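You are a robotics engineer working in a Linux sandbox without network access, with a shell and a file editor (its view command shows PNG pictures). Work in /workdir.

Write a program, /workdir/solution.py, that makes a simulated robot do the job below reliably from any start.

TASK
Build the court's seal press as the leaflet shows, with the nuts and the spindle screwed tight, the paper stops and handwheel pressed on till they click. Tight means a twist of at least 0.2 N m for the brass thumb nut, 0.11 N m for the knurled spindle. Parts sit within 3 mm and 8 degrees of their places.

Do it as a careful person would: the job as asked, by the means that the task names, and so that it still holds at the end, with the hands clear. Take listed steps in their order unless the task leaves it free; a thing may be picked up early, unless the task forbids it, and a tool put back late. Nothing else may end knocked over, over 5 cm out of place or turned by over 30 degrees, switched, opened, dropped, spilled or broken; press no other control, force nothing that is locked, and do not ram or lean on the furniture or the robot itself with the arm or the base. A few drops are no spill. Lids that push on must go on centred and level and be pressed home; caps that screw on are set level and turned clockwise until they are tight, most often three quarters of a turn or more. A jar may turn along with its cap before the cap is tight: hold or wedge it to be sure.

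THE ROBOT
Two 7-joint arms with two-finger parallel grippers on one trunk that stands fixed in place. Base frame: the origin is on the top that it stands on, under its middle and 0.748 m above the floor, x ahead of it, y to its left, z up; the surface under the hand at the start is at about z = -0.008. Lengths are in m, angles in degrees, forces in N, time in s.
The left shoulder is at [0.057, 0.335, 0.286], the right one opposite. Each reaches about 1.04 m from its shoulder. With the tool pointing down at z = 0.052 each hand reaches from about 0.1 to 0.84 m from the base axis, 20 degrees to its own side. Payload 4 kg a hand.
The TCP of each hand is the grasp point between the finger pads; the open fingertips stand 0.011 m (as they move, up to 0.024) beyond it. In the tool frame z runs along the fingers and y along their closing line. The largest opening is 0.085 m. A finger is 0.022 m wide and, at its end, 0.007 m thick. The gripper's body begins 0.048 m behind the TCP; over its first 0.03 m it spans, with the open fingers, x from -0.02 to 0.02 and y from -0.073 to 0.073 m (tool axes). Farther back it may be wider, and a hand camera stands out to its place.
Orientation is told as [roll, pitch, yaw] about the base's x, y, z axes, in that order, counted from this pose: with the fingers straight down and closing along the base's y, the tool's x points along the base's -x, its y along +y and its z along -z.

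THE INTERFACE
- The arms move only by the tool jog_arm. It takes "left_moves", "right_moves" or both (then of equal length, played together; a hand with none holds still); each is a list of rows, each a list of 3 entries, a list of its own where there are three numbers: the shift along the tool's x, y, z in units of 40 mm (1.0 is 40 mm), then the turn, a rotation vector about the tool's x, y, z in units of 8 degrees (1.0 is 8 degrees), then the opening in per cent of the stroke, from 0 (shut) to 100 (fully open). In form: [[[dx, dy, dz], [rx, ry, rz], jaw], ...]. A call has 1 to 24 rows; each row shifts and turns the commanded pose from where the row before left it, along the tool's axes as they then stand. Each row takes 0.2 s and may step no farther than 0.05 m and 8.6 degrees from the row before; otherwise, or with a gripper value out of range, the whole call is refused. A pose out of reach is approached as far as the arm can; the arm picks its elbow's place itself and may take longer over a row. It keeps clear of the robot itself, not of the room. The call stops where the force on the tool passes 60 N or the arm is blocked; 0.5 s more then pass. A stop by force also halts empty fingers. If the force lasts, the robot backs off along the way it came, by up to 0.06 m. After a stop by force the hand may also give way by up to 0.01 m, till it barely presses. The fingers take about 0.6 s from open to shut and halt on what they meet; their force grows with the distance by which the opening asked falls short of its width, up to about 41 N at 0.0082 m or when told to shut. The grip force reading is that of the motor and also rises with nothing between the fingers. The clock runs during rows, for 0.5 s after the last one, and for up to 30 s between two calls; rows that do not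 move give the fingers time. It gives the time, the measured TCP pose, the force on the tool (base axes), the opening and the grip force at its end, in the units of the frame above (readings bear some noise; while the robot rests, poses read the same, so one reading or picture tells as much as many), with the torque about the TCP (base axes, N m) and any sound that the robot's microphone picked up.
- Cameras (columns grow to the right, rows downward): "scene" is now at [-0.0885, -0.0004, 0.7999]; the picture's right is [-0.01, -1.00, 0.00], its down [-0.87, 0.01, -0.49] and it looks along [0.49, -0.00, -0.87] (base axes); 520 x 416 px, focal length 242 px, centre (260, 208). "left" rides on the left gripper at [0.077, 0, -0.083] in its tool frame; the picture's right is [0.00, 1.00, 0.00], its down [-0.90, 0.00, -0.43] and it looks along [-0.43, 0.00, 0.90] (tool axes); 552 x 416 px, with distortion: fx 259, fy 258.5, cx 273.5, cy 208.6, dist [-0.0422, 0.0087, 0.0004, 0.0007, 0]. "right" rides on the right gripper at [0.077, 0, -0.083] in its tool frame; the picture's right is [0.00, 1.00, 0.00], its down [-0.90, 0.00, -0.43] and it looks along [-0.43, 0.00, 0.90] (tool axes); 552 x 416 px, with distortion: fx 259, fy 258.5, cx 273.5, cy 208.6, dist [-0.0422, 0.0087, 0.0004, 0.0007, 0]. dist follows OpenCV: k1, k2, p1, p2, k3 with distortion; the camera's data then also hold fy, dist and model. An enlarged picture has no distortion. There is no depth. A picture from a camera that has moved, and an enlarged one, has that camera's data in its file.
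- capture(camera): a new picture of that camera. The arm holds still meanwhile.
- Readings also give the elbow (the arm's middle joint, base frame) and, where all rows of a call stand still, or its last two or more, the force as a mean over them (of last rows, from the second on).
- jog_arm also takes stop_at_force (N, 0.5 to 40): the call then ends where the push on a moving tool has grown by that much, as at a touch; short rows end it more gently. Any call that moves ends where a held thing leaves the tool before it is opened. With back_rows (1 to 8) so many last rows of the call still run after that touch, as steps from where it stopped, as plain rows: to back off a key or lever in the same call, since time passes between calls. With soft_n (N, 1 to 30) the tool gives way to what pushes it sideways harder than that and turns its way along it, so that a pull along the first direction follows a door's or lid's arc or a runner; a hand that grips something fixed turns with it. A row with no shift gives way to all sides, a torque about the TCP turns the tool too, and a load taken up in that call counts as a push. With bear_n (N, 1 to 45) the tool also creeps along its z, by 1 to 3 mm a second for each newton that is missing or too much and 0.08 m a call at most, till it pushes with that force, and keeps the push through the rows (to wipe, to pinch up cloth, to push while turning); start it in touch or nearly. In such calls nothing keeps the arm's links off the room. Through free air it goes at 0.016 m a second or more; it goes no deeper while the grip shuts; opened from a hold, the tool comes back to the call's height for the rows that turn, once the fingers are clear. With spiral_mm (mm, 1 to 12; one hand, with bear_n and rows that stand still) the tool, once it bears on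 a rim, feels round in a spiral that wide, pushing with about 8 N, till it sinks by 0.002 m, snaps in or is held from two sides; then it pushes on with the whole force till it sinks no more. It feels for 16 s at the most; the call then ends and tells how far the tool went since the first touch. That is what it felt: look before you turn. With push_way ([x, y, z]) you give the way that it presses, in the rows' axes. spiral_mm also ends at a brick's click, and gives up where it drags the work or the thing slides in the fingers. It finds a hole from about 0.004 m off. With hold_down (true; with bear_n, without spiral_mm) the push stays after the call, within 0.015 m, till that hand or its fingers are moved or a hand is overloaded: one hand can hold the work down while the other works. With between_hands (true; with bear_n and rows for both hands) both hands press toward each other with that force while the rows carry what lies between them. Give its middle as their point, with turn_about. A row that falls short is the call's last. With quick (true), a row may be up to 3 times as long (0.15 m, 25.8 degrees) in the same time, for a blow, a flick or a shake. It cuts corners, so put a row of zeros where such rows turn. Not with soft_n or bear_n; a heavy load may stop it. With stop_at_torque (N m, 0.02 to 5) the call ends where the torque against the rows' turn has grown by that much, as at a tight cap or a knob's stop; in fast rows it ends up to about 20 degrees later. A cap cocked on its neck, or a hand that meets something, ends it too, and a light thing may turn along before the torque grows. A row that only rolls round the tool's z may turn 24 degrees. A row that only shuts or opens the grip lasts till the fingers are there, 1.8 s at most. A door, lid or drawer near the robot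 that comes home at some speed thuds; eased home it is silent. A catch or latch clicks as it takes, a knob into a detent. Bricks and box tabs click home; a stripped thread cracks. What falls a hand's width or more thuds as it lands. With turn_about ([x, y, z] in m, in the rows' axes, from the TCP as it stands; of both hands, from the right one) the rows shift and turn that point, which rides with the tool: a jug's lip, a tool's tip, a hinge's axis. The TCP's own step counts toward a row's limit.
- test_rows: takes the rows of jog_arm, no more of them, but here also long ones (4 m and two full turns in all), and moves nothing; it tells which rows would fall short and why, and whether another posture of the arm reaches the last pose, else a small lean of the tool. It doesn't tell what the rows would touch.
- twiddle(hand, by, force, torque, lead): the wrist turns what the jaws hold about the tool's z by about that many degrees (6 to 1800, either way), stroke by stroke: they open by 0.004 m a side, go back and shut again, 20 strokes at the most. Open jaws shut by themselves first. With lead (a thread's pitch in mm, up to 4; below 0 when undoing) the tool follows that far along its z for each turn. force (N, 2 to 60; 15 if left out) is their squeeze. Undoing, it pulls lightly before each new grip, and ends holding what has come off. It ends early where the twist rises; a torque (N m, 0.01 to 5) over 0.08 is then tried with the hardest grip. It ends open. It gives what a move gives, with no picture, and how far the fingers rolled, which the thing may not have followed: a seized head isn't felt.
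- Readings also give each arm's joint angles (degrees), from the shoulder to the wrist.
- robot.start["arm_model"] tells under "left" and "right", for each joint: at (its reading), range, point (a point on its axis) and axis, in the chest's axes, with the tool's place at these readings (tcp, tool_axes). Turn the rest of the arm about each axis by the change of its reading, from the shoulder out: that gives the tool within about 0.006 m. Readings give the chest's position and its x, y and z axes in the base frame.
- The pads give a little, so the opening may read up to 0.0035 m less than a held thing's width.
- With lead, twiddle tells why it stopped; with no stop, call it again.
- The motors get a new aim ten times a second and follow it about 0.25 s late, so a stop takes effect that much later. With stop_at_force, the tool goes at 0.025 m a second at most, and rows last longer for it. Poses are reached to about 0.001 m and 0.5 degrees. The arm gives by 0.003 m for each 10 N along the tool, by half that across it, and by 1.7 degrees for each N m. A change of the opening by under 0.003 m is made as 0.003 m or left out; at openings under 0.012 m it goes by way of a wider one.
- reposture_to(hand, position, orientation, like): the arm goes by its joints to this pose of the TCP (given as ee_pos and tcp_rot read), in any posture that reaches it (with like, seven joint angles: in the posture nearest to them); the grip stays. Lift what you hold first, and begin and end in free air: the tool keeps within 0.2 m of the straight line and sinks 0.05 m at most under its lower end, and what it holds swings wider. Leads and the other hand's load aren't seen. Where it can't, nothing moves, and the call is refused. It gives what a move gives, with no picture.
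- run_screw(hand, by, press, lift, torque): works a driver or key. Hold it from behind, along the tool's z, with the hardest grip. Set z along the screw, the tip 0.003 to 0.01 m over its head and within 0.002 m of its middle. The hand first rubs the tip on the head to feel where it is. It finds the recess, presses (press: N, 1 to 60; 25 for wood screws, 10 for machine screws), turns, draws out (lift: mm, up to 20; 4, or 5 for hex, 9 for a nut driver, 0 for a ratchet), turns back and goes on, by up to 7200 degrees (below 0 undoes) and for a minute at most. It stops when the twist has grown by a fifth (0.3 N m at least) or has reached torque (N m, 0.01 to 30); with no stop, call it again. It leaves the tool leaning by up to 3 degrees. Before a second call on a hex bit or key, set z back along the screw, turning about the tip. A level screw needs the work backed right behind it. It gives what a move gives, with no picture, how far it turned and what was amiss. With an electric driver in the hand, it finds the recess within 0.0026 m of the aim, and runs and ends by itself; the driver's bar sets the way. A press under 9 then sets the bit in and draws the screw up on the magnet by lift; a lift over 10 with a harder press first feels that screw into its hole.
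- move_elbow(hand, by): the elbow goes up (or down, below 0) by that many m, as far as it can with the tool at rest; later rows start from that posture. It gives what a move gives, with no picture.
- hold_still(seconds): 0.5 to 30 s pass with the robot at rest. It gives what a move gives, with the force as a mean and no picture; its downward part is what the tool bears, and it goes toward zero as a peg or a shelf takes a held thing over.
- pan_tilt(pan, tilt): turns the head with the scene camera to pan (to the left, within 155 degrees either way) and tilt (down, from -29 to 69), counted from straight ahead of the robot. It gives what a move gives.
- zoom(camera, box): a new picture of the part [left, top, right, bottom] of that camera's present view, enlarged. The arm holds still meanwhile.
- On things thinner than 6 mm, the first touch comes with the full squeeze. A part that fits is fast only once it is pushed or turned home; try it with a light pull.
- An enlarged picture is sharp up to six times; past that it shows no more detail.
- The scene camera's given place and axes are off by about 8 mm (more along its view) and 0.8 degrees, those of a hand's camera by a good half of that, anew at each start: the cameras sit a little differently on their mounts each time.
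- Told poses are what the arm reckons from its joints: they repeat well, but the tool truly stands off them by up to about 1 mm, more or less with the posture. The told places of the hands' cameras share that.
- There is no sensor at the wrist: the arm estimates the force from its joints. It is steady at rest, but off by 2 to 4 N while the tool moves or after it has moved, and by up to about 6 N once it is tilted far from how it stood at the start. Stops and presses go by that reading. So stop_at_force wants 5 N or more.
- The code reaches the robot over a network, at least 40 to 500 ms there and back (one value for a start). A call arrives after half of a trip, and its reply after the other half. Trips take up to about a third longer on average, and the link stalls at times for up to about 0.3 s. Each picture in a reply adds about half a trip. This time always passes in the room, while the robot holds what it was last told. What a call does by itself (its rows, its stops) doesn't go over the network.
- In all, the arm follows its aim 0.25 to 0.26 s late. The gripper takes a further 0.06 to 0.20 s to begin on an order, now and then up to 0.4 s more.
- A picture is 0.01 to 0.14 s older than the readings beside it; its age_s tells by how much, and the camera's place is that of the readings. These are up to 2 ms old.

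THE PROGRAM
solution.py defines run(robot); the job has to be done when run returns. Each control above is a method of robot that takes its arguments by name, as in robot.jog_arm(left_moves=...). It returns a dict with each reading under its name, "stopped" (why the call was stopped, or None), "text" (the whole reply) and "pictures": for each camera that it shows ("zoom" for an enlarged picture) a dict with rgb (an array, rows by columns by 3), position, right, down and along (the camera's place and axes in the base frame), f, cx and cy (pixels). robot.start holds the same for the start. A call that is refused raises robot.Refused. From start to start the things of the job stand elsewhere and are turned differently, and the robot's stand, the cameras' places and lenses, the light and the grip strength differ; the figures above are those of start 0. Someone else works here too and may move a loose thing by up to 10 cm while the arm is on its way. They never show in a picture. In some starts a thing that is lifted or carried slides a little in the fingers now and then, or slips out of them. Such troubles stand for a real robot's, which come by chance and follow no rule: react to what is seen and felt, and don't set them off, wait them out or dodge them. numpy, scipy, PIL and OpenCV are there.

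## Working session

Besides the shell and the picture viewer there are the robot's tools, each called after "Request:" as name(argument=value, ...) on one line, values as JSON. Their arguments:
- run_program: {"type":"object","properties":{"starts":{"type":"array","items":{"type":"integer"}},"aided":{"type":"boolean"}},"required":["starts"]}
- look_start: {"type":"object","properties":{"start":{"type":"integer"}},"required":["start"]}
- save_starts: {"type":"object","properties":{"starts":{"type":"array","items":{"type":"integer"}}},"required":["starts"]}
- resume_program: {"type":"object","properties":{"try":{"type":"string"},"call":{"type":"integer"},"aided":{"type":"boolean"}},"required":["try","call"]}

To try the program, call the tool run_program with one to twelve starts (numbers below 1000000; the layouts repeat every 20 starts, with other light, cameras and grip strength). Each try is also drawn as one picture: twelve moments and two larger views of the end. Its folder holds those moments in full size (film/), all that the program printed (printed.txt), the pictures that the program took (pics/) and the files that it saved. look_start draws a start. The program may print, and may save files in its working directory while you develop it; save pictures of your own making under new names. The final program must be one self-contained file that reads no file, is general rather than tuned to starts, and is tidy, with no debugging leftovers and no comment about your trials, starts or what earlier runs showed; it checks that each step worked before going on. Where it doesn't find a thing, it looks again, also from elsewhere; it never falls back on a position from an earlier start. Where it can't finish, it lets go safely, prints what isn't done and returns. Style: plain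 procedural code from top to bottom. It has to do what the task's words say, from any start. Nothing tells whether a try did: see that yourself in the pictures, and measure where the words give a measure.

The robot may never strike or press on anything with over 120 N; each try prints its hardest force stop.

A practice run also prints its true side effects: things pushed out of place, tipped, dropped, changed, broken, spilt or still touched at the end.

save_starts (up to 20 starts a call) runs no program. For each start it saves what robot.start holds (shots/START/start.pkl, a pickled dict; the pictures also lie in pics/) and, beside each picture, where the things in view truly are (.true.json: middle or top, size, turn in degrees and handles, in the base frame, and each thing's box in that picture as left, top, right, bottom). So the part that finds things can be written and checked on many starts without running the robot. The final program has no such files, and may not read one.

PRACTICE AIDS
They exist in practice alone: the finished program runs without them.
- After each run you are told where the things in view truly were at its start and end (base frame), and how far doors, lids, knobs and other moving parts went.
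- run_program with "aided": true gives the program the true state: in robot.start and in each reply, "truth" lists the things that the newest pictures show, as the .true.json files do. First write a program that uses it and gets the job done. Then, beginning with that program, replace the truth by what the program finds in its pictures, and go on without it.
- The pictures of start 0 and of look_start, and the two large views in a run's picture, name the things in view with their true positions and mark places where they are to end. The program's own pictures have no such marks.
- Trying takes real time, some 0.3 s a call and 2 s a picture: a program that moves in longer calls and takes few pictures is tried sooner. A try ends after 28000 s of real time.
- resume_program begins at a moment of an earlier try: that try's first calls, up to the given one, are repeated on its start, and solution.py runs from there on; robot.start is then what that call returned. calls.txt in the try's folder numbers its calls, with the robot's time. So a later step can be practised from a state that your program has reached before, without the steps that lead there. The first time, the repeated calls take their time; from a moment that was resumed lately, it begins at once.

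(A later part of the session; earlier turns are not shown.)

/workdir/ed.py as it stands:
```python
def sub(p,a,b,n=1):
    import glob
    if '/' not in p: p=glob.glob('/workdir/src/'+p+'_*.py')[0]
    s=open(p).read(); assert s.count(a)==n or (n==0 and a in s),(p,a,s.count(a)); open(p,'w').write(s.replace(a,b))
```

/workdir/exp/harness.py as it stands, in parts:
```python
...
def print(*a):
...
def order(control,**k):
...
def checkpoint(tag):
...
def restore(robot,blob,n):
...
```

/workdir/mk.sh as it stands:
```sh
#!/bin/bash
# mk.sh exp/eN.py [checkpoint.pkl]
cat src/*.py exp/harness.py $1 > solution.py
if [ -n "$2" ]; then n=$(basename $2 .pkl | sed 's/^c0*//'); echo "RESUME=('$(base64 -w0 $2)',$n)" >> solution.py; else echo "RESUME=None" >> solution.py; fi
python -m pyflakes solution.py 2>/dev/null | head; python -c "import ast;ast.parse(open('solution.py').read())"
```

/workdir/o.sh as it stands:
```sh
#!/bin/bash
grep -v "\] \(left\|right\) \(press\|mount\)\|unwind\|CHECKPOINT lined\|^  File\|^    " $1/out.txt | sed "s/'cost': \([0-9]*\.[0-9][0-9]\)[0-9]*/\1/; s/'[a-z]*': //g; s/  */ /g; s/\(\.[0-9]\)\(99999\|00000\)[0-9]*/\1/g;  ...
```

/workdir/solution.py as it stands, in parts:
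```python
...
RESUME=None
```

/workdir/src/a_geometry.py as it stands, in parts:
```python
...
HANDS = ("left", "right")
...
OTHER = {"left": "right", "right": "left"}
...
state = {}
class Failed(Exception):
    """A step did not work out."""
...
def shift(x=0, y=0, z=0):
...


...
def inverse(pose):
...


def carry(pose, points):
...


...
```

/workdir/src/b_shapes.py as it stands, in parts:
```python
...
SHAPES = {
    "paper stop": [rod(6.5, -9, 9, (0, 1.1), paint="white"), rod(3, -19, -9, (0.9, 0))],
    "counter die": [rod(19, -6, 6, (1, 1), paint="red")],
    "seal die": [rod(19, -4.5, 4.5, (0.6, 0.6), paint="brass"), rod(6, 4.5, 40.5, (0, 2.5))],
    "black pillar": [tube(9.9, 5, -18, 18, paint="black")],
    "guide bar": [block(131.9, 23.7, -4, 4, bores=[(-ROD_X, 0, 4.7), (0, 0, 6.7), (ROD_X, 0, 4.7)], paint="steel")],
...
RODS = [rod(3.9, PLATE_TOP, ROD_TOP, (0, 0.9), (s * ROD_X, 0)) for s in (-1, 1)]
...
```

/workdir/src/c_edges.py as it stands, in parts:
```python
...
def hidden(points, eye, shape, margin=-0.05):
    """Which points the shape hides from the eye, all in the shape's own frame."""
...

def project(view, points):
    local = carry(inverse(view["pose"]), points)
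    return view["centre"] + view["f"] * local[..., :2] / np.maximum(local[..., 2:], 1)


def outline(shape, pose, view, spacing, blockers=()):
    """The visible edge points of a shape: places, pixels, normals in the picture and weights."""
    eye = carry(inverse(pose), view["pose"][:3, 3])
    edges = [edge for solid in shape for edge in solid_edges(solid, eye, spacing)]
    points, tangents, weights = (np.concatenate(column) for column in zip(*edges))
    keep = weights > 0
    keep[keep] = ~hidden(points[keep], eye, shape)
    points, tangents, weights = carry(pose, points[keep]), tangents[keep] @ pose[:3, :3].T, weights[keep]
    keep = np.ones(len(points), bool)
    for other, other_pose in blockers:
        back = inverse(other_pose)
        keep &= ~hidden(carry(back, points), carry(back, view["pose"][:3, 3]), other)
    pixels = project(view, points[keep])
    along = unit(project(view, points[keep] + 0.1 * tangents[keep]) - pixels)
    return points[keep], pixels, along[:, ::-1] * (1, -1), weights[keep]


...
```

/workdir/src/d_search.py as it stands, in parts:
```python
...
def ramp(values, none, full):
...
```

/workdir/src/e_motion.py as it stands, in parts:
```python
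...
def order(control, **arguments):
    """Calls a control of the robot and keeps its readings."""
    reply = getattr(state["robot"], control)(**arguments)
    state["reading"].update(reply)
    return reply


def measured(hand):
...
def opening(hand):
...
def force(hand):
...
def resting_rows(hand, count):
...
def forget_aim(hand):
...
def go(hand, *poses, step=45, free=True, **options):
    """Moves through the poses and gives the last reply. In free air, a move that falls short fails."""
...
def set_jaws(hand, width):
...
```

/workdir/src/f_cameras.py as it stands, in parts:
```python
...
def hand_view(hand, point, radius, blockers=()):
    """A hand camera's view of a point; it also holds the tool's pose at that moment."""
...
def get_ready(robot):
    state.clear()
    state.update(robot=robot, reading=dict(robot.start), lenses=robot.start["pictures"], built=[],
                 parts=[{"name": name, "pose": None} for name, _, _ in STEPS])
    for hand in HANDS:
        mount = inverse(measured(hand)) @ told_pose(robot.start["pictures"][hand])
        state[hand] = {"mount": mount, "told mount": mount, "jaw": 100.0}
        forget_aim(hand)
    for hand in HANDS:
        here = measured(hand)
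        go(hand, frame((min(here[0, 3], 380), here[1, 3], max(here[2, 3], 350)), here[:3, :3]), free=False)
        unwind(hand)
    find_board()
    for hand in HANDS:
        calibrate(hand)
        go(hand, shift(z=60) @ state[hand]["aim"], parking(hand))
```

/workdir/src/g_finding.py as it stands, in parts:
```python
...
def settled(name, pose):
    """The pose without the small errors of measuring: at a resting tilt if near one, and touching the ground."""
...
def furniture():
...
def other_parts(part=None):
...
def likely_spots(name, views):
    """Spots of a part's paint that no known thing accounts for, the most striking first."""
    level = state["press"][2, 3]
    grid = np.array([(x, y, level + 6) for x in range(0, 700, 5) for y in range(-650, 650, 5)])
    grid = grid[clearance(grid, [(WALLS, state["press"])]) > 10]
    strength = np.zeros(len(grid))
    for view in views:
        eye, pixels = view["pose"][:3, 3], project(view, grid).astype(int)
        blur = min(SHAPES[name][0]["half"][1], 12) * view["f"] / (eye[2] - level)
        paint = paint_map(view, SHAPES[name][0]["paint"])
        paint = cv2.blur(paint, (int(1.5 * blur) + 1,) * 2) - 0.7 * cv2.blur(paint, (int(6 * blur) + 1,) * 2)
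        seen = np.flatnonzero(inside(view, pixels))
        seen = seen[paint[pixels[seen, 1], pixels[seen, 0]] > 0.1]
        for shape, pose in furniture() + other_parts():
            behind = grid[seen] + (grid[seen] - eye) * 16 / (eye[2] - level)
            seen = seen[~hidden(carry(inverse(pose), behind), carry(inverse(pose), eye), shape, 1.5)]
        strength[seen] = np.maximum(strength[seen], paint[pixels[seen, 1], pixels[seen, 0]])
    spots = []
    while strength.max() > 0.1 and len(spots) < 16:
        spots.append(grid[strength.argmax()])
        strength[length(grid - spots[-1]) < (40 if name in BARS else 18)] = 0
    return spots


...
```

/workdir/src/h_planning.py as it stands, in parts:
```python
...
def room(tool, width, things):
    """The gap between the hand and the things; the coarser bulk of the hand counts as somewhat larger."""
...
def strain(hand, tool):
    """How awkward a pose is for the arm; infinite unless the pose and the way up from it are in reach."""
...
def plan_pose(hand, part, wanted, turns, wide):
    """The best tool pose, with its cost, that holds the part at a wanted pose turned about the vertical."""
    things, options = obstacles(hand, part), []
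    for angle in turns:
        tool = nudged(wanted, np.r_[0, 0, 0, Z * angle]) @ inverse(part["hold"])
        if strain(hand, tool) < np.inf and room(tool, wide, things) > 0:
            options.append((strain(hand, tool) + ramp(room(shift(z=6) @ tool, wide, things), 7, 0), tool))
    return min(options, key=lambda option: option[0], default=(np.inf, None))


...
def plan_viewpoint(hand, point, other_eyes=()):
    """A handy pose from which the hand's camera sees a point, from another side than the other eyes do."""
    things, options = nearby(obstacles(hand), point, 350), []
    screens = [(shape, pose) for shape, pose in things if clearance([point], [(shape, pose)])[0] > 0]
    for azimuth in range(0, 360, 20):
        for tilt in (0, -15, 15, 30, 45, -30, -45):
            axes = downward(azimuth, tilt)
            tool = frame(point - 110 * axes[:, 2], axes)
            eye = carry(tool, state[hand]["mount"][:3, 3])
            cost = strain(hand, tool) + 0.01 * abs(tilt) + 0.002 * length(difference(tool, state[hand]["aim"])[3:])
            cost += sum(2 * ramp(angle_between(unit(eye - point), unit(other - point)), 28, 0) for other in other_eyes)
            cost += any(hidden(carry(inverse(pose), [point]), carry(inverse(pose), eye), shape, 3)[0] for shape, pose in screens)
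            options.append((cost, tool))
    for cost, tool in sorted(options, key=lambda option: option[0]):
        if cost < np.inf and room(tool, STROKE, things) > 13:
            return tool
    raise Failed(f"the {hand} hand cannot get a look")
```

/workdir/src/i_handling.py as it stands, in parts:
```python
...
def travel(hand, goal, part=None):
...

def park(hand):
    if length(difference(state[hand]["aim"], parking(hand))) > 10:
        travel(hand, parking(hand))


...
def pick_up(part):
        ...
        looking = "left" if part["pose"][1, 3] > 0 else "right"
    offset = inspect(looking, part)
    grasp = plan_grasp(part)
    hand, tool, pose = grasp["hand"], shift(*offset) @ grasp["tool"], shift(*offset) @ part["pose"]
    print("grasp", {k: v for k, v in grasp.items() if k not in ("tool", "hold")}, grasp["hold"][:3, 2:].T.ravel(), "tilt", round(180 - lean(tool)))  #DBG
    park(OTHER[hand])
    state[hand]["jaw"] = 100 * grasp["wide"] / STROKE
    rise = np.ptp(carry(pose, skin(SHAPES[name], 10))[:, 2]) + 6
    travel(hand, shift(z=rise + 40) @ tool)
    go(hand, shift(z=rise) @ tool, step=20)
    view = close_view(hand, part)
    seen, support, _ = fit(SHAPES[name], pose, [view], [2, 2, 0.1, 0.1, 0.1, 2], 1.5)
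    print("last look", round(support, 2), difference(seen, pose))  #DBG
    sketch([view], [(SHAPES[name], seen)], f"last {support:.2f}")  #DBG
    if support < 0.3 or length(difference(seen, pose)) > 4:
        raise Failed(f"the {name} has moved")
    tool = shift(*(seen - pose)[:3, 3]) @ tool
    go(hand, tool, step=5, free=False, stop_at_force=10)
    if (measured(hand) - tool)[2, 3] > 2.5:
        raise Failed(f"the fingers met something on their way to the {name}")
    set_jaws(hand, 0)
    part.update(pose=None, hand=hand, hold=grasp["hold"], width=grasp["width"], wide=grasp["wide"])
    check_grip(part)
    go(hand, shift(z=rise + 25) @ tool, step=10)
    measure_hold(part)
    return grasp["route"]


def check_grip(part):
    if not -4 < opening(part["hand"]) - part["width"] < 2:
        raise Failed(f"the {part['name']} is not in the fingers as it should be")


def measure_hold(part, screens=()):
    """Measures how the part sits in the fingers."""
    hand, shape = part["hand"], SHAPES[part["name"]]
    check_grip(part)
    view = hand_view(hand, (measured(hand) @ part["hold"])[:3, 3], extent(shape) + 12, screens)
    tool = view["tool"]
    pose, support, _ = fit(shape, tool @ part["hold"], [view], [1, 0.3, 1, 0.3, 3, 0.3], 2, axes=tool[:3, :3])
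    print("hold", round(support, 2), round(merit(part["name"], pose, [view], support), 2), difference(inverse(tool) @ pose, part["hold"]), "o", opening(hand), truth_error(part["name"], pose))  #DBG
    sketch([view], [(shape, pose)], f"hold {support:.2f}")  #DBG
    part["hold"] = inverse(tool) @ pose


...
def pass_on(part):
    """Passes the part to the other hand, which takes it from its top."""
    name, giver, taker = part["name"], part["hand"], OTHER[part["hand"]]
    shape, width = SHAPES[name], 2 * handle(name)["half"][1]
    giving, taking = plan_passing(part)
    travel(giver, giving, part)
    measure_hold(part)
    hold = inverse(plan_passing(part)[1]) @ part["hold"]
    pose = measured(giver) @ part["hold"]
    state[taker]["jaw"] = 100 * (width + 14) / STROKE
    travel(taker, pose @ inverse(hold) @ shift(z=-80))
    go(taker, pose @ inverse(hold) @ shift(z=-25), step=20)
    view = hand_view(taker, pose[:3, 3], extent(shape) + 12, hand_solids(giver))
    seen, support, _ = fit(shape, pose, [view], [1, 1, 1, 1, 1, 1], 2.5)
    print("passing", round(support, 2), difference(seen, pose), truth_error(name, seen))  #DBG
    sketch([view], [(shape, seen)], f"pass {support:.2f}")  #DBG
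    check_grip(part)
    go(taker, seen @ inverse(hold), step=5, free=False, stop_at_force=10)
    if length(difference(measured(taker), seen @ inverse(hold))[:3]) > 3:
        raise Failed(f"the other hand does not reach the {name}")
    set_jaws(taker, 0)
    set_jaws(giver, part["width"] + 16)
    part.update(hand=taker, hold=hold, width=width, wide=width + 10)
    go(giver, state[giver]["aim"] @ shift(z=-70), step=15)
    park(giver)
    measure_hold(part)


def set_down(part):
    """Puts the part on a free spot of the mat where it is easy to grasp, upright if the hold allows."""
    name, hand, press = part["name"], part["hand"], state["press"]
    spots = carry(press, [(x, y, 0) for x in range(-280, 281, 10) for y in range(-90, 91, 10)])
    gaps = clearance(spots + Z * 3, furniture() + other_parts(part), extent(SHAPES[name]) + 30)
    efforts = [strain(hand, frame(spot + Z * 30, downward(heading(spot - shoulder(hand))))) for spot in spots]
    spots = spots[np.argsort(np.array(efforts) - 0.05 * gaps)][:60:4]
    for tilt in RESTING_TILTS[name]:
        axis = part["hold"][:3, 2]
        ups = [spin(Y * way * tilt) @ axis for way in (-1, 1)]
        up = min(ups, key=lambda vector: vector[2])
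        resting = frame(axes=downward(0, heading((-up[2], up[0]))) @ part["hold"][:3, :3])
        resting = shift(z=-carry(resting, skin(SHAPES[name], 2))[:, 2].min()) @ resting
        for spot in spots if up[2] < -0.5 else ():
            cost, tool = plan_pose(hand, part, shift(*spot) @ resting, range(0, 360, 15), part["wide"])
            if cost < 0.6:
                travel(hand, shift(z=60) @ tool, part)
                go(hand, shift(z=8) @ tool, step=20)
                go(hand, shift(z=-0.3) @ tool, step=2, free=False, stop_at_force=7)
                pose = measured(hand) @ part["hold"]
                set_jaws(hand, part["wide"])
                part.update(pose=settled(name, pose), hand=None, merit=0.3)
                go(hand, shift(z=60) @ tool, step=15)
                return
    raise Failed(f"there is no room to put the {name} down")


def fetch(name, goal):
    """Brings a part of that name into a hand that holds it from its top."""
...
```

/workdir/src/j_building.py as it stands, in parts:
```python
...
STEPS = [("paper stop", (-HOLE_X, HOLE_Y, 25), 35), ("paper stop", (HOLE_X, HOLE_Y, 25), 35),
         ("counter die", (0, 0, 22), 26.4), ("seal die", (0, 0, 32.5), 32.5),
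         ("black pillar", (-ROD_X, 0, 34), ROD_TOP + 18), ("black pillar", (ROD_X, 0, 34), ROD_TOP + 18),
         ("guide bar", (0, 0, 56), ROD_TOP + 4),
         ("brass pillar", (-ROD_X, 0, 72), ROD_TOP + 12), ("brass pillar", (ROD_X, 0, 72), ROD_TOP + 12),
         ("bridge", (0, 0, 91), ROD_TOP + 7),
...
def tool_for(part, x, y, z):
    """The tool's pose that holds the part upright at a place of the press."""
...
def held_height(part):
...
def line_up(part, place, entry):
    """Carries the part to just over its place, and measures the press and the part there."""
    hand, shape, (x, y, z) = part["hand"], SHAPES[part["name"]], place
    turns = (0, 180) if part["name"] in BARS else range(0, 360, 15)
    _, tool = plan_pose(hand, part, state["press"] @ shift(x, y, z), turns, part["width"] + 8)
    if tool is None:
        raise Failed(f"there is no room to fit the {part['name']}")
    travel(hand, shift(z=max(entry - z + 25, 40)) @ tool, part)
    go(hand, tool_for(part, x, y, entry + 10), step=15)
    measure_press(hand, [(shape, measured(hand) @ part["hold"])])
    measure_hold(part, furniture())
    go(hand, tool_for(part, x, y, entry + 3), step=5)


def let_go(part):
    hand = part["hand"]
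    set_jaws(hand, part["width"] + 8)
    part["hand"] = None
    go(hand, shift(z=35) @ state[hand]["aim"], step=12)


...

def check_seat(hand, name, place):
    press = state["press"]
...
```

View /workdir/v/a.png

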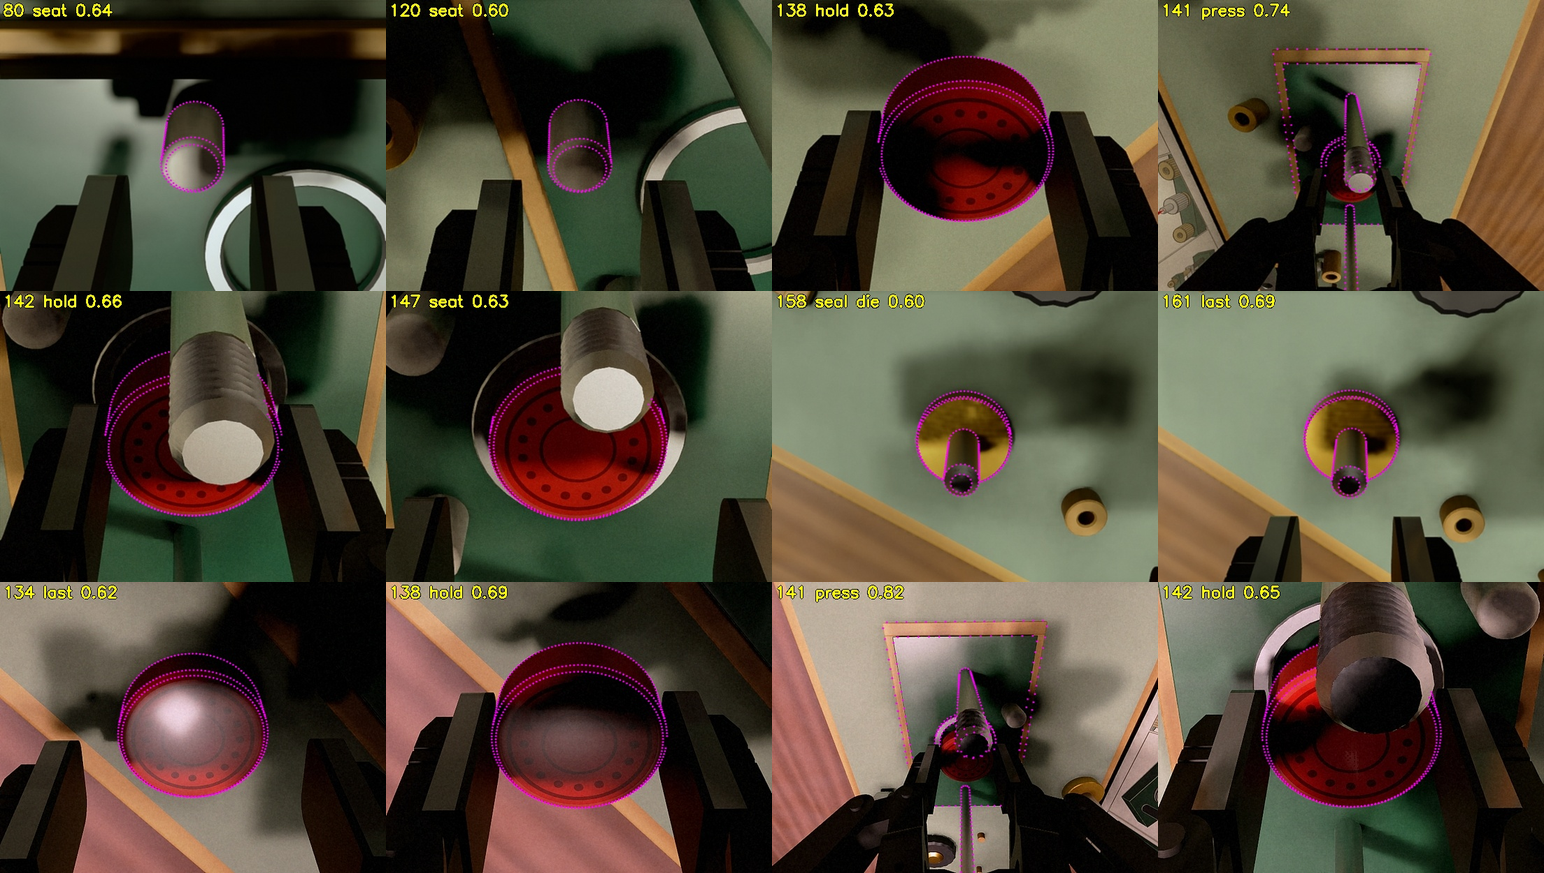

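```bash
cd /workdir && python - <<'E'
from ed import sub
sub('c','''def project(view, points):''','''def screened(points, eye, things, margin=-0.05):
    """Which points any of the things hides from the eye."""
    result = np.zeros(len(points), bool)
    for shape, pose in things:
        result |= hidden(carry(inverse(pose), points), carry(inverse(pose), eye), shape, margin)
    return result


def project(view, points):''')
sub('c','''    keep = np.ones(len(points), bool)
    for other, other_pose in blockers:
        back = inverse(other_pose)
        keep &= ~hidden(carry(back, points), carry(back, view["pose"][:3, 3]), other)
''','''    keep = ~screened(points, view["pose"][:3, 3], blockers)
''')
sub('g','''        for shape, pose in furniture() + other_parts():
            behind = grid[seen] + (grid[seen] - eye) * 16 / (eye[2] - level)
            seen = seen[~hidden(carry(inverse(pose), behind), carry(inverse(pose), eye), shape, 1.5)]
''','''        behind = grid[seen] + (grid[seen] - eye) * 16 / (eye[2] - level)
        seen = seen[~screened(behind, eye, furniture() + other_parts(), 1.5)]
''')
sub('h','''            cost += any(hidden(carry(inverse(pose), [point]), carry(inverse(pose), eye), shape, 3)[0] for shape, pose in screens)
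''','''            cost += screened([point], eye, screens, 3)[0]
''')
sub('h','''            options.append((strain(hand, tool) + ramp(room(shift(z=6) @ tool, wide, things), 7, 0), tool))''','''            cramped = ramp(room(shift(z=6) @ tool, wide, things), 7, 0)
            blind = screened([wanted[:3, 3] + Z * 15], carry(tool, state[hand]["mount"][:3, 3]), [(RODS, state["press"])], 9)[0]
            options.append((strain(hand, tool) + cramped + 0.3 * blind, tool))''')
sub('e','''    state["reading"].update(reply)
''','''    state["reading"].update(reply)
    state["clicked"] |= any("heard" in line and ("snap" in line or "click" in line) for line in reply["text"].splitlines())
''')
sub('f','''lenses=robot.start["pictures"], built=[],
                 parts=[{"name": name, "pose": None} for''','''lenses=robot.start["pictures"], built=[], clicked=False,
                 parts=[{"name": name, "pose": None, "hand": None} for''')
sub('f','''"jaw": 100.0}''','''"jaw": 100.0, "way out": None}''')
sub('i','''def park(hand):''','''def approach(hand, start, goal, part=None):
    """Travels to a start in free air, which is also the way out again, and goes on straight."""
    travel(hand, start, part)
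    state[hand]["way out"] = start
    go(hand, goal, step=20)


def withdraw(hand):
    if state[hand]["way out"] is not None:
        go(hand, state[hand]["way out"], step=15)
        state[hand]["way out"] = None


def let_go(part):
    hand, part["hand"] = part["hand"], None
    set_jaws(hand, part["wide"])
    withdraw(hand)


def park(hand):''')
sub('i','''    travel(hand, shift(z=rise + 40) @ tool)
    go(hand, shift(z=rise) @ tool, step=20)
''','''    approach(hand, shift(z=rise + 30) @ tool, shift(z=rise) @ tool)
''')
sub('i','''    check_grip(part)
    go(hand, shift(z=rise + 25) @ tool, step=10)
    measure_hold(part)
''','''    if not gripped(part):
        let_go(part)
        raise Failed(f"the fingers missed the {name}")
    withdraw(hand)
    measure_hold(part)
''')
sub('i','''def check_grip(part):
    if not -4 < opening(part["hand"]) - part["width"] < 2:
        raise Failed(f"the {part['name']} is not in the fingers as it should be")
''','''def gripped(part):
    return -3.6 < opening(part["hand"]) - part["width"] < 2
''')
sub('i','''    check_grip(part)
    view = hand_view(hand, (measured''','''    view = hand_view(hand, (measured''')
sub('i','''    part["hold"] = inverse(tool) @ pose
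''','''    if support < 0.2 or not gripped(part):
        raise Failed(f"the {part['name']} has slipped")
    part["hold"] = inverse(tool) @ pose
''')
sub('i','''    travel(taker, pose @ inverse(hold) @ shift(z=-80))
    go(taker, pose @ inverse(hold) @ shift(z=-25), step=20)
''','''    approach(taker, pose @ inverse(hold) @ shift(z=-80), pose @ inverse(hold) @ shift(z=-25))
''')
sub('i','''    check_grip(part)
    go(taker''','''    if support < 0.2 or not gripped(part):
        raise Failed(f"the {name} has slipped")
    go(taker''')
sub('i','''    part.update(hand=taker, hold=hold, width=width, wide=width + 10)
    go(giver, state[giver]["aim"] @ shift(z=-70), step=15)
''','''    part.update(hand=taker, hold=hold, width=width, wide=width + 10)
    state[taker]["way out"], state[giver]["way out"] = None, state[giver]["aim"] @ shift(z=-70)
    withdraw(giver)
''')
sub('i','''                travel(hand, shift(z=60) @ tool, part)
                go(hand, shift(z=8) @ tool, step=20)
                go(hand, shift(z=-0.3) @ tool, step=2, free=False, stop_at_force=7)
                pose = measured(hand) @ part["hold"]
                set_jaws(hand, part["wide"])
                part.update(pose=settled(name, pose), hand=None, merit=0.3)
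                go(hand, shift(z=60) @ tool, step=15)
''','''                approach(hand, shift(z=60) @ tool, shift(z=12) @ tool, part)
                go(hand, shift(z=-0.3) @ tool, step=2, free=False, stop_at_force=7)
                part.update(pose=settled(name, measured(hand) @ part["hold"]), merit=0.3)
                let_go(part)
''')
s=open('src/i_handling.py').read()
s+='''def recover():
    """After a mishap: backs the hands out and puts down what they still hold."""
    for part in state["parts"]:
        if part["hand"] and opening(part["hand"]) < 2:
            let_go(part)
    for hand in HANDS:
        withdraw(hand)
    for part in state["parts"]:
        if part["hand"]:
            park(OTHER[part["hand"]])
            set_down(part)


'''
open('src/i_handling.py','w').write(s)
s=open('src/j_building.py').read()
a=s.index('def let_go('); b=s.index('def check_seat(')
s=s[:a]+'''def feel_in(hand, push):
    """Lets the hand bear down and feel round until what it holds sinks in."""
    order("jog_arm", **{hand + "_moves": resting_rows(hand, 10)}, bear_n=push, spiral_mm=3)
    forget_aim(hand)


def lower(part, place):
    """Lowers the part onto its seat, feeling for the way where it catches."""
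    hand, (x, y, z) = part["hand"], place
    goal = tool_for(part, x, y, z - 0.7)
    for _ in range(3):
        go(hand, goal, step=3, free=False, stop_at_force=9)
        print("slid", round(held_height(part) - z, 2), force(hand))  #DBG
        if held_height(part) > z + 1.5:
            feel_in(hand, 12)
            print("felt", round(held_height(part) - z, 2), force(hand))  #DBG
        if held_height(part) < z + 1.5 or not gripped(part):
            return
        goal = shift(z=z - 0.7 - held_height(part)) @ measured(hand)
    raise Failed(f"the {part['name']} does not go down")


'''+s[b:]
open('src/j_building.py','w').write(s)
sub('j','''    _, tool = plan_pose(hand, part, state["press"] @ shift(x, y, z), turns, part["width"] + 8)''','''    part["wide"] = part["width"] + 8
    _, tool = plan_pose(hand, part, state["press"] @ shift(x, y, z), turns, part["wide"])''')
sub('j','''    travel(hand, shift(z=max(entry - z + 25, 40)) @ tool, part)
    go(hand, tool_for(part, x, y, entry + 10), step=15)
''','''    approach(hand, shift(z=entry - z + 35) @ tool, shift(z=entry - z + 14) @ tool, part)
''')
E
cat > exp/e9.py <<'E'
def do(name,place,entry):
            part=fetch(name,carry(state['press'],place))
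            line_up(part,place,entry)
            checkpoint('lined')
            hand=part['hand']; x,y,z=place
            if name in('paper stop','handwheel'):
                state['clicked']=False
                go(hand,tool_for(part,x,y,entry),step=3,free=False)
                feel_in(hand,16)
                print('at',round(held_height(part),2),force(hand),state['clicked'])
            elif name in('thumb nut','spindle'):
                for h in np.arange(entry+1,z-8,-1.5):
                    go(hand,tool_for(part,x,y,h),step=3,free=False)
                    print('aim',h,'at',round(held_height(part),2),force(hand))
                    if force(hand)[2]>6: break
                checkpoint('touch')
                for k in range(3):
                    order('twiddle',hand=hand,by=360,force=20,torque=0.3,lead=1.25)
                    forget_aim(hand)
                    print('at',round(held_height(part),2),force(hand))
                    check_seat(hand,name,(x,y,held_height(part)))
                state[hand]['way out']=shift(z=35)@measured(hand)
            else: lower(part,place)
            let_go(part); check_seat(hand,name,place)
            state['built']=state['built']+[s|{'middle':s['middle']+place} for s in SHAPES[name]]
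            state['parts']=[p for p in state['parts'] if p is not part]; state['step']+=1
def run(robot):
    try:
        if RESUME: restore(robot,*RESUME)
        else: get_ready(robot); state['step']=0
        for name,place,entry in STEPS[state['step']:11]:
            checkpoint(name)
            for k in range(4):
                try:
                    recover(); do(name,place,entry); break
                except Failed as e: print('FAILED',e)
            else: return
    except Exception: print(traceback.format_exc())
E
./mk.sh exp/e9.py
```

```text
(no output)
```

Request:
run_program(starts=[0,5,17,3], aided=true)

```text
start 0: the program ran to its end; ended at 815 s after 406 calls; force stops 0; side effects: none; picture: runs/018_start0/film.png
truly, at the start (base frame, m): red counter die middle [0.275, 0.122, 0.008], turned 74.0 degrees; brass seal die middle [0.287, -0.15, 0.024], turned -83.0 degrees; steel guide bar middle [0.413, 0.218, 0.014], turned -83.0 degrees; green bridge middle [0.466, -0.147, 0.017], turned 101.0 degrees; long black pillar middle [0.238, 0.329, 0.02], turned 89.0 degrees; short brass pillar middle [0.413, 0.045, 0.014], turned -18.0 degrees; long black pillar middle [0.446, -0.279, 0.02], turned 117.0 degrees; short brass pillar middle [0.395, -0.206, 0.014], turned 174.0 degrees; brass thumb nut middle [0.387, 0.367, 0.002], turned 112.0 degrees; white paper stop middle [0.437, 0.296, 0.008], turned -84.0 degrees; brass thumb nut middle [0.351, -0.223, 0.009], turned 174.0 degrees; white paper stop middle [0.344, -0.345, -0.002], turned 77.0 degrees; knurled spindle middle [0.371, 0.174, 0.015], turned 32.0 degrees; black handwheel middle [0.369, -0.125, 0.01], turned -83.0 degrees; seal press leaflet middle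 [0.585, 0.047, 0.125], turned -83.0 degrees; seal press base middle [0.332, 0.017, 0.055], turned -83.0 degrees
truly, at the end (base frame, m): red counter die middle [0.333, 0.016, 0.024], turned 40.0 degrees; brass seal die middle [0.333, 0.017, 0.052], turned -76.0 degrees; steel guide bar middle [0.333, 0.016, 0.058], turned -83.0 degrees; green bridge middle [0.333, 0.017, 0.093], turned 97.0 degrees; long black pillar middle [0.327, 0.068, 0.036], turned 64.0 degrees; short brass pillar middle [0.326, 0.069, 0.074], turned -12.0 degrees; long black pillar middle [0.339, -0.035, 0.036], turned 153.0 degrees; short brass pillar middle [0.339, -0.035, 0.074], turned -162.0 degrees; brass thumb nut middle [0.387, 0.367, 0.002], turned 111.0 degrees; white paper stop middle [0.362, 0.046, 0.022], turned 173.0 degrees; brass thumb nut middle [0.326, 0.068, 0.109], turned -142.0 degrees; knurled spindle middle [0.366, 0.183, 0.015], turned 122.0 degrees; black handwheel middle [0.369, -0.125, 0.01], turned -83.0 degrees; seal press base middle [0.332, 0.017, 0.055], turned -83.0 degrees; seal press board middle [0.347, 0.018, 0.01], turned -83.0 degrees; seal press leaflet middle [0.585, 0.047, 0.125], turned -83.0 degrees

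start 5: the program ran to its end; ended at 886 s after 406 calls; force stops 0; side effects: none; picture: runs/018_start5/film.png
truly, at the start (base frame, m): red counter die middle [0.226, 0.059, 0.013], turned -68.0 degrees; brass seal die middle [0.423, -0.076, 0.029], turned 179.0 degrees; steel guide bar middle [0.424, 0.185, 0.019], turned -94.0 degrees; green bridge middle [0.398, -0.194, 0.022], turned -94.0 degrees; long black pillar middle [0.247, 0.296, 0.025], turned -74.0 degrees; short brass pillar middle [0.324, 0.171, 0.019], turned 82.0 degrees; long black pillar middle [0.348, -0.318, 0.025], turned 131.0 degrees; short brass pillar middle [0.46, -0.281, 0.006], turned 84.0 degrees; brass thumb nut middle [0.309, 0.306, 0.014], turned -17.0 degrees; white paper stop middle [0.353, 0.269, 0.013], turned 26.0 degrees; brass thumb nut middle [0.271, -0.319, 0.014], turned 158.0 degrees; white paper stop middle [0.337, -0.273, 0.013], turned 122.0 degrees; knurled spindle middle [0.226, -0.058, 0.02], turned -2.0 degrees; black handwheel middle [0.256, -0.164, 0.014], turned 52.0 degrees; seal press leaflet middle [0.56, -0.014, 0.129], turned -94.0 degrees; seal press base middle [0.306, 0.003, 0.06], turned -94.0 degrees
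truly, at the end (base frame, m): red counter die middle [0.306, 0.002, 0.028], turned -25.0 degrees; brass seal die middle [0.306, 0.003, 0.057], turned -155.0 degrees; steel guide bar middle [0.305, 0.002, 0.063], turned -94.0 degrees; green bridge middle [0.306, 0.003, 0.098], turned -94.0 degrees; long black pillar middle [0.31, 0.054, 0.041], turned -93.0 degrees; short brass pillar middle [0.31, 0.055, 0.079], turned 46.0 degrees; long black pillar middle [0.303, -0.05, 0.041], turned -173.0 degrees; short brass pillar middle [0.303, -0.049, 0.079], turned 82.0 degrees; brass thumb nut middle [0.309, 0.054, 0.113], turned -47.0 degrees; white paper stop middle [0.341, 0.026, 0.027], turned -78.0 degrees; brass thumb nut middle [0.271, -0.319, 0.014], turned 158.0 degrees; white paper stop middle [0.337, -0.026, 0.027], turned -169.0 degrees; knurled spindle middle [0.226, -0.069, 0.02], turned -92.0 degrees; black handwheel middle [0.256, -0.164, 0.014], turned 52.0 degrees; seal press base middle [0.306, 0.002, 0.06], turned -94.0 degrees; seal press board middle [0.321, 0.002, 0.015], turned -94.0 degrees

start 17: the program ran to its end; ended at 743 s after 413 calls; force stops 0; side effects: none; picture: runs/018_start17/film.png
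truly, at the start (base frame, m): red counter die middle [0.303, 0.279, 0.012], turned 116.0 degrees; brass seal die middle [0.44, 0.122, 0.029], turned -122.0 degrees; steel guide bar middle [0.441, 0.297, 0.018], turned -89.0 degrees; green bridge middle [0.448, -0.083, 0.022], turned -89.0 degrees; long black pillar middle [0.358, 0.352, 0.024], turned -11.0 degrees; short brass pillar middle [0.329, 0.205, 0.018], turned 165.0 degrees; long black pillar middle [0.363, -0.245, 0.005], turned 5.0 degrees; short brass pillar middle [0.471, -0.176, 0.018], turned -161.0 degrees; brass thumb nut middle [0.364, 0.445, 0.008], turned 148.0 degrees; white paper stop middle [0.306, 0.387, 0.013], turned 55.0 degrees; brass thumb nut middle [0.398, -0.117, 0.013], turned -92.0 degrees; white paper stop middle [0.308, -0.138, 0.013], turned -91.0 degrees; knurled spindle middle [0.455, 0.061, 0.019], turned 19.0 degrees; black handwheel middle [0.313, -0.062, 0.014], turned 127.0 degrees; seal press leaflet middle [0.594, 0.11, 0.129], turned -89.0 degrees; seal press base middle [0.34, 0.105, 0.059], turned -89.0 degrees
truly, at the end (base frame, m): red counter die middle [0.339, 0.106, 0.028], turned 132.0 degrees; brass seal die middle [0.34, 0.106, 0.057], turned -136.0 degrees; steel guide bar middle [0.34, 0.105, 0.062], turned -89.0 degrees; green bridge middle [0.34, 0.106, 0.098], turned -89.0 degrees; long black pillar middle [0.339, 0.158, 0.04], turned -40.0 degrees; short brass pillar middle [0.339, 0.158, 0.078], turned -165.0 degrees; long black pillar middle [0.341, 0.054, 0.04], turned -137.0 degrees; short brass pillar middle [0.341, 0.054, 0.078], turned -86.0 degrees; brass thumb nut middle [0.364, 0.445, 0.007], turned 148.0 degrees; white paper stop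 middle [0.372, 0.132, 0.026], turned -75.0 degrees; brass thumb nut middle [0.339, 0.158, 0.113], turned -61.0 degrees; knurled spindle middle [0.452, 0.071, 0.019], turned 109.0 degrees; black handwheel middle [0.313, -0.062, 0.014], turned 127.0 degrees; seal press base middle [0.34, 0.106, 0.059], turned -89.0 degrees; seal press board middle [0.355, 0.106, 0.014], turned -89.0 degrees; seal press leaflet middle [0.594, 0.11, 0.129], turned -89.0 degrees

start 3: the program ran to its end; ended at 896 s after 399 calls; force stops 0; side effects: none; picture: runs/018_start3/film.png
truly, at the start (base frame, m): red counter die middle [0.381, 0.006, 0.007], turned 15.0 degrees; brass seal die middle [0.215, -0.136, 0.024], turned -89.0 degrees; steel guide bar middle [0.377, 0.218, 0.013], turned -89.0 degrees; green bridge middle [0.386, -0.162, 0.017], turned -89.0 degrees; long black pillar middle [0.328, 0.288, 0.019], turned 75.0 degrees; short brass pillar middle [0.27, 0.189, 0.013], turned 89.0 degrees; long black pillar middle [0.391, -0.286, 0.019], turned 140.0 degrees; short brass pillar middle [0.185, -0.293, 0.013], turned -34.0 degrees; brass thumb nut middle [0.25, 0.345, 0.008], turned -177.0 degrees; white paper stop middle [0.268, 0.308, 0.008], turned -71.0 degrees; brass thumb nut middle [0.275, -0.294, 0.008], turned 40.0 degrees; white paper stop middle [0.338, -0.205, 0.008], turned 56.0 degrees; knurled spindle middle [0.326, 0.135, 0.014], turned -64.0 degrees; black handwheel middle [0.3, -0.119, 0.009], turned -89.0 degrees; seal press leaflet middle [0.531, 0.032, 0.124], turned -89.0 degrees; seal press base middle [0.276, 0.026, 0.055], turned -89.0 degrees
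truly, at the end (base frame, m): red counter die middle [0.276, 0.026, 0.023], turned -29.0 degrees; brass seal die middle [0.276, 0.026, 0.052], turned -72.0 degrees; steel guide bar middle [0.276, 0.025, 0.057], turned -89.0 degrees; green bridge middle [0.276, 0.026, 0.093], turned -88.0 degrees; long black pillar middle [0.275, 0.078, 0.035], turned 47.0 degrees; short brass pillar middle [0.275, 0.078, 0.073], turned 16.0 degrees; long black pillar middle [0.278, -0.026, 0.035], turned -173.0 degrees; brass thumb nut middle [0.275, 0.078, 0.108], turned 49.0 degrees; white paper stop middle [0.308, 0.053, 0.021], turned -69.0 degrees; brass thumb nut middle [0.275, -0.294, 0.008], turned 40.0 degrees; white paper stop middle [0.31, 0.001, 0.021], turned 101.0 degrees; knurled spindle middle [0.316, 0.13, 0.014], turned -154.0 degrees; black handwheel middle [0.3, -0.119, 0.009], turned -89.0 degrees; seal press base middle [0.276, 0.026, 0.055], turned -89.0 degrees; seal press board middle [0.291, 0.026, 0.009], turned -89.0 degrees; seal press leaflet middle [0.531, 0.032, 0.124], turned -89.0 degrees
```

```bash
cd /workdir; for s in 0 5 17 3; do echo == $s; ./o.sh runs/018_start$s | grep "FAILED\|slid\|felt\|\] at\|aim\|seat\|Error\|lost\|short" | cut -c1-170| sed 's/ TRUE err.*tilt/ t/'; done
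```

```text
== 0
[77 179s] at 23.88 [0.2 0.3 1.3] True
[80 182s] seat paper stop 0.64 [-0.36 -0.29 -0.09 1. -0.28 0. ] t 1
[87 187s] lost spindle 0.06 0.32
[116 252s] at 24.59 [-0.9 1.1 1.5] True
[119 255s] seat paper stop 0.63 [0.07 0.48 0.15 -0.25 0.15 -0. ] t 0
[143 293s] slid 0.6 [-1.3 0.6 5.6]
[146 297s] seat counter die 0.67 [-0.11 0.34 -0.07 0.1 0.38 -0. ] t 0
[170 337s] slid -0.21 [-0.3 -1.3 0.3]
[173 340s] seat seal die 0.72 [-0.49 0.64 0.05 -0.23 -0.08 0. ] t 0
[199 393s] slid 0.93 [-2.6 -0.9 0.6]
[202 397s] seat black pillar 0.82 [0.04 0.72 0.52 -0.18 -0.19 0. ] t 0
[227 444s] slid 0.77 [-3.8 -0.3 2.2]
[230 448s] seat black pillar 0.82 [0.26 0.86 0.48 -0.2 -0.16 -0. ] t 0
[254 489s] slid 0.71 [-1.5 1.3 1.2]
[257 493s] seat guide bar 0.74 [0.11 0.42 0.07 0.03 -0.02 -0.18] t 0
[281 535s] slid 0.54 [-0.1 -0.6 1.8]
[284 538s] seat brass pillar 0.83 [-0.14 0.53 0.74 -0.18 0.16 -0. ] t 0
[301 568s] short right [0.5 -0.2 1.2 0. 0. -0.4] stopped in row 6 (right hand): the held thing left the tool; the commanded pose is now the measured one
[301 568s] FAILED the right hand fell short: stopped in row 6 (right hand): the held thing left the tool; the commanded pose is now the measured one
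[338 636s] slid 0.82 [-2.3 1.6 4.9]
[341 640s] seat brass pillar 0.83 [0.05 0.15 0.66 -0.05 0.17 0. ] t 0
[365 677s] slid -0.21 [-0.1 -0.7 -1.9]
[368 680s] seat bridge 0.73 [-0.46 0.32 0.24 0.1 1.53 -0.18] t 0
[392 718s] aim 114.4 at 113.84 [-0.7 -1.4 0.1]
[393 718s] aim 112.9 at 112.84 [0.2 -0.6 -0.3]
[394 720s] aim 111.4 at 111.64 [0.7 -0.3 -0.5]
[395 720s] aim 109.9 at 111.64 [0. 0.3 3.8]
[396 721s] aim 108.4 at 111.65 [-0.4 -0.3 5.9]
[397 722s] aim 106.9 at 111.65 [-1.2 -1.5 9.7]
[398 746s] at 109.64 [-0.4 -1.3 0. ]
[399 746s] seat thumb nut 0.4 [-0.25 0.74 -0.36 0.06 -0.51 0. ] t 0
[400 778s] at 108.15 [-0.3 -0.3 0. ]
[401 778s] seat thumb nut 0.43 [0.29 -0.04 0.72 1.06 0.72 -0. ] t 0
[402 811s] at 107.85 [-0.4 -1. -0.1]
[403 811s] seat thumb nut 0.47 [0.8 -0.53 0.68 0.66 0.36 0. ] t 0
[406 814s] seat thumb nut 0.4 [-0.81 1.41 1.01 0.54 0.15 0. ] t 0
== 5
[78 179s] at 24.82 [1. 1.3 1.5] True
[81 183s] seat paper stop 0.72 [0.01 -0.23 0.22 0.03 -0.65 0. ] t 0
[88 188s] lost spindle 0.05 0.43
[117 260s] at 25.84 [0.3 1.3 1.9] True
[120 263s] seat paper stop 0.64 [-0.06 0.04 -0.33 0.3 0.04 0. ] t 0
[144 308s] slid 2.34 [0.1 -0.7 7.5]
[145 316s] felt -0.06 [0.2 0.4 0.6]
[148 319s] seat counter die 0.74 [0.59 -0.45 0.02 -0.07 -0.01 0. ] t 0
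[172 365s] slid -0.03 [0.9 0.9 0.1]
[175 369s] seat seal die 0.77 [0.05 -0.01 0.14 -0.16 -0.08 0. ] t 0
[200 422s] slid 0.38 [-1. 1.4 0.2]
[203 426s] seat black pillar 0.84 [0.05 0.49 0.73 -0.08 -0.11 0. ] t 0
[228 478s] slid 0.45 [0.8 0.5 2. ]
[231 483s] seat black pillar 0.77 [0.14 0.19 0.91 -0.04 -0.11 -0. ] t 0
[255 526s] slid -0.01 [0.4 0.7 1. ]
[258 530s] seat guide bar 0.72 [0.13 -0.47 -0.26 0.25 -0.42 0.06] t 0
[272 557s] FAILED the brass pillar has moved
[280 562s] lost brass pillar 0.03 0.6
[297 605s] slid 0.2 [0.7 1.2 2.2]
[300 609s] seat brass pillar 0.8 [0.02 0.3 0.65 -0.08 0.15 0. ] t 0
[336 683s] slid 0.52 [-1.5 1.9 5. ]
[339 688s] seat brass pillar 0.84 [-0.05 0.03 0.81 -0.05 0.22 0. ] t 0
[363 731s] slid 0.94 [-0.4 -1.6 1.9]
[366 735s] seat bridge 0.77 [-0.25 -0.17 0.16 -0.13 1.25 -0.27] t 0
[392 786s] aim 114.4 at 114.97 [-0.3 1.7 -0.6]
[393 788s] aim 112.9 at 113.37 [-1.1 0.8 1. ]
[394 789s] aim 111.4 at 111.97 [0.3 0.9 0.1]
[395 790s] aim 109.9 at 111.07 [0.3 1.3 1.7]
[396 791s] aim 108.4 at 111.07 [-0.1 0.4 5. ]
[397 792s] aim 106.9 at 111.07 [-0.7 -0.8 9.4]
[398 816s] at 110.1 [0.5 1.2 0.2]
[399 816s] seat thumb nut 0.48 [0.65 -0.57 0.01 0.46 0.92 -0. ] t 0
[400 849s] at 109.0 [-0.9 0.9 -0.3]
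[401 849s] seat thumb nut 0.45 [0.39 -0.57 -0.25 0.76 0.85 -0. ] t 0
[402 882s] at 107.71 [0.6 0.3 -0.2]
[403 882s] seat thumb nut 0.43 [0.45 -0.48 -0.25 0.7 1.18 -0. ] t 0
[406 886s] seat thumb nut 0.47 [-1. 0.53 0.63 0.34 0.39 -0. ] t 0
== 17
[78 150s] at 25.45 [1.2 0.1 -0.8] True
[81 153s] seat paper stop 0.72 [-0.22 -0.03 0.19 0.02 -0.31 0. ] t 0
[88 157s] lost spindle 0.07 0.44
[118 222s] at 24.31 [0.8 0.3 2. ] True
[121 225s] seat paper stop 0.62 [0.07 0.35 0.11 -0.18 0.31 -0. ] t 0
[145 261s] slid 0.01 [-0.1 -1.9 3.9]
[148 264s] seat counter die 0.74 [0.25 -0.22 -0.17 -0.1 -0.03 0. ] t 0
[172 300s] slid -0.03 [1.5 0.4 1. ]
[175 303s] seat seal die 0.69 [-0.36 -0.18 0.42 -0.12 0.11 -0. ] t 0
[200 344s] slid 0.09 [1.9 0. 0.5]
[203 348s] seat black pillar 0.78 [-0.29 0.3 0.38 -0.07 0.09 -0. ] t 0
[232 394s] FAILED there is no room to fit the black pillar
[263 449s] slid 1.03 [0. 0.5 -0.9]
[266 453s] seat black pillar 0.82 [-0.61 0.29 0.63 -0.01 0.01 -0. ] t 180
[291 492s] slid 0.72 [0.7 -0.7 0.7]
[294 496s] seat guide bar 0.71 [-0.36 0.31 -0.14 -0.1 0.31 0.11] t 0
[318 531s] slid 0.26 [0.8 -0.8 -0.2]
[321 535s] seat brass pillar 0.67 [0.1 0.14 0.83 -0.07 0.03 -0. ] t 0
[345 572s] slid 0.78 [1.1 0. -1.1]
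[348 576s] seat brass pillar 0.82 [-0.23 0.55 0.65 -0.05 -0.09 -0. ] t 0
[372 611s] slid 1.14 [-0.8 -1.1 -0.8]
[375 615s] seat bridge 0.76 [-0.69 0.34 0.56 -0.29 1.49 -0.04] t 0
[399 649s] aim 114.4 at 113.9 [0.2 0. -1. ]
[400 650s] aim 112.9 at 112.7 [0.2 0.4 -1.1]
[401 651s] aim 111.4 at 111.0 [-0.1 -0.1 -0.9]
[402 652s] aim 109.9 at 111.0 [0. -0.2 1.7]
[403 653s] aim 108.4 at 111.0 [-0.3 -0.6 4. ]
[404 653s] aim 106.9 at 111.0 [-0.7 -1.4 7.3]
[405 676s] at 110.41 [0. -1.3 -0.8]
[406 676s] seat thumb nut 0.47 [0.02 0.36 0.74 1.45 1.13 0. ] t 0
[407 708s] at 109.3 [0.2 0.4 -1.2]
[408 708s] seat thumb nut 0.46 [0.07 0.33 0.59 1.34 1.13 0. ] t 0
[409 740s] at 108.2 [0.3 1. -0.4]
[410 740s] seat thumb nut 0.45 [0.23 0.56 0.51 1.39 1.08 0. ] t 0
[413 743s] seat thumb nut 0.49 [-1.79 1.14 1.3 -0.16 0.99 -0. ] t 0
== 3
[78 178s] at 25.87 [0.2 2.2 0.2] True
[81 181s] seat paper stop 0.59 [-0.42 -0.02 0.5 -0.14 -0.07 -0. ] t 0
[88 186s] lost spindle 0.08 0.37
[118 256s] at 24.72 [0.5 0.7 0.9] True
[121 260s] seat paper stop 0.69 [0.2 -0.07 0.18 0.12 0.36 -0. ] t 0
[145 302s] slid -0.06 [-0.6 1.5 0.4]
[148 305s] seat counter die 0.71 [0.31 0.28 -0.15 -0.12 0.15 0. ] t 0
[172 350s] slid 1.52 [-1. 1.4 3.7]
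[173 367s] felt 1.03 [-1.7 3.8 6. ]
[175 371s] short left [0.4 -0.2 -3.4 0. 0.2 0.6] None
[176 371s] seat seal die 0.71 [-0.75 3.21 -0.12 0.05 -0.09 -0. ] t 0
[201 421s] slid 0.99 [-1.2 1.5 -0.4]
[204 426s] seat black pillar 0.85 [0.2 0.39 0.66 -0.01 0.19 0. ] t 0
[229 474s] slid -0.37 [-0.6 0.8 -1. ]
[232 479s] seat black pillar 0.78 [-0.08 0.08 0.11 -0.07 -0.24 -0. ] t 0
[256 521s] short left [0. 0.3 22. 0.2 0.1 0.1] stopped in row 16 (left hand): the force on the tool changed by as much as was asked; the commanded pose now lies on the ro
[256 521s] slid 21.3 [-0.7 1.5 -0.2]
[257 530s] felt 20.89 [0.6 0.4 0.1]
[258 531s] short left [0.2 -0.3 21.6 -0. 0.1 0.1] stopped in row 3 (left hand): the force on the tool changed by as much as was asked; the commanded pose now lies on the 
[258 531s] slid 20.89 [-0.8 0.9 0.3]
[259 538s] felt 20.9 [0.7 1.8 -2.8]
[260 541s] slid 1.5 [-1.3 1.8 3.5]
[261 558s] felt -0.4 [-2.8 3.4 4.6]
[264 563s] seat guide bar 0.76 [-0.26 -0. -0.05 0.13 -0.31 -0.34] t 0
[265 567s] short left [-3.2 1.1 -0.9 0.3 -0.1 0.5] None
[289 615s] slid -0.16 [-0.6 2.9 0.4]
[292 619s] seat brass pillar 0.74 [0.15 0.19 0.42 -0.09 -0.25 -0. ] t 0
[300 634s] short left [-0.2 -1.2 3.1 -0.3 0.3 0.2] None
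[317 674s] slid 0.64 [0. 1.5 1.5]
[320 678s] seat brass pillar 0.81 [0.01 0.15 1. -0.02 0.3 0. ] t 0
[344 719s] short right [0.4 0.1 10.3 0.2 0.1 -0. ] stopped in row 9 (right hand): the force on the tool changed by as much as was asked; the commanded pose now lies on th
[344 719s] slid 9.64 [-0.3 -0.1 -3.3]
[345 724s] felt -1.06 [0.3 1.5 -3. ]
[348 728s] seat bridge 0.62 [-0.67 -0.34 0.21 0.3 1.06 0.03] t 0
[385 798s] aim 114.4 at 114.23 [0.6 1.8 1.2]
[386 799s] aim 112.9 at 113.33 [0.3 2.2 0.8]
[387 800s] aim 111.4 at 111.63 [0.8 1.5 0.5]
[388 801s] aim 109.9 at 110.93 [0.6 1.2 1.6]
[389 802s] aim 108.4 at 110.83 [0.2 0.7 4.8]
[390 803s] aim 106.9 at 109.73 [0.5 0.3 6.2]
[391 826s] at 108.24 [2.2 1.4 0.6]
[392 826s] seat thumb nut 0.44 [0.22 -0.36 -0.74 -0.35 1.58 -0. ] t 180
[393 859s] at 106.74 [-2.1 0.5 -1.9]
[394 859s] seat thumb nut 0.43 [0.63 -0.3 0.06 0.6 0.67 0. ] t 180
[395 892s] at 105.64 [-0.6 -0.8 -1. ]
[396 892s] seat thumb nut 0.45 [0.4 -0.14 -0.32 1.17 0.67 0. ] t 180
[399 895s] seat thumb nut 0.42 [-0.01 -0.14 0.18 1.71 0.22 0. ] t 180
```

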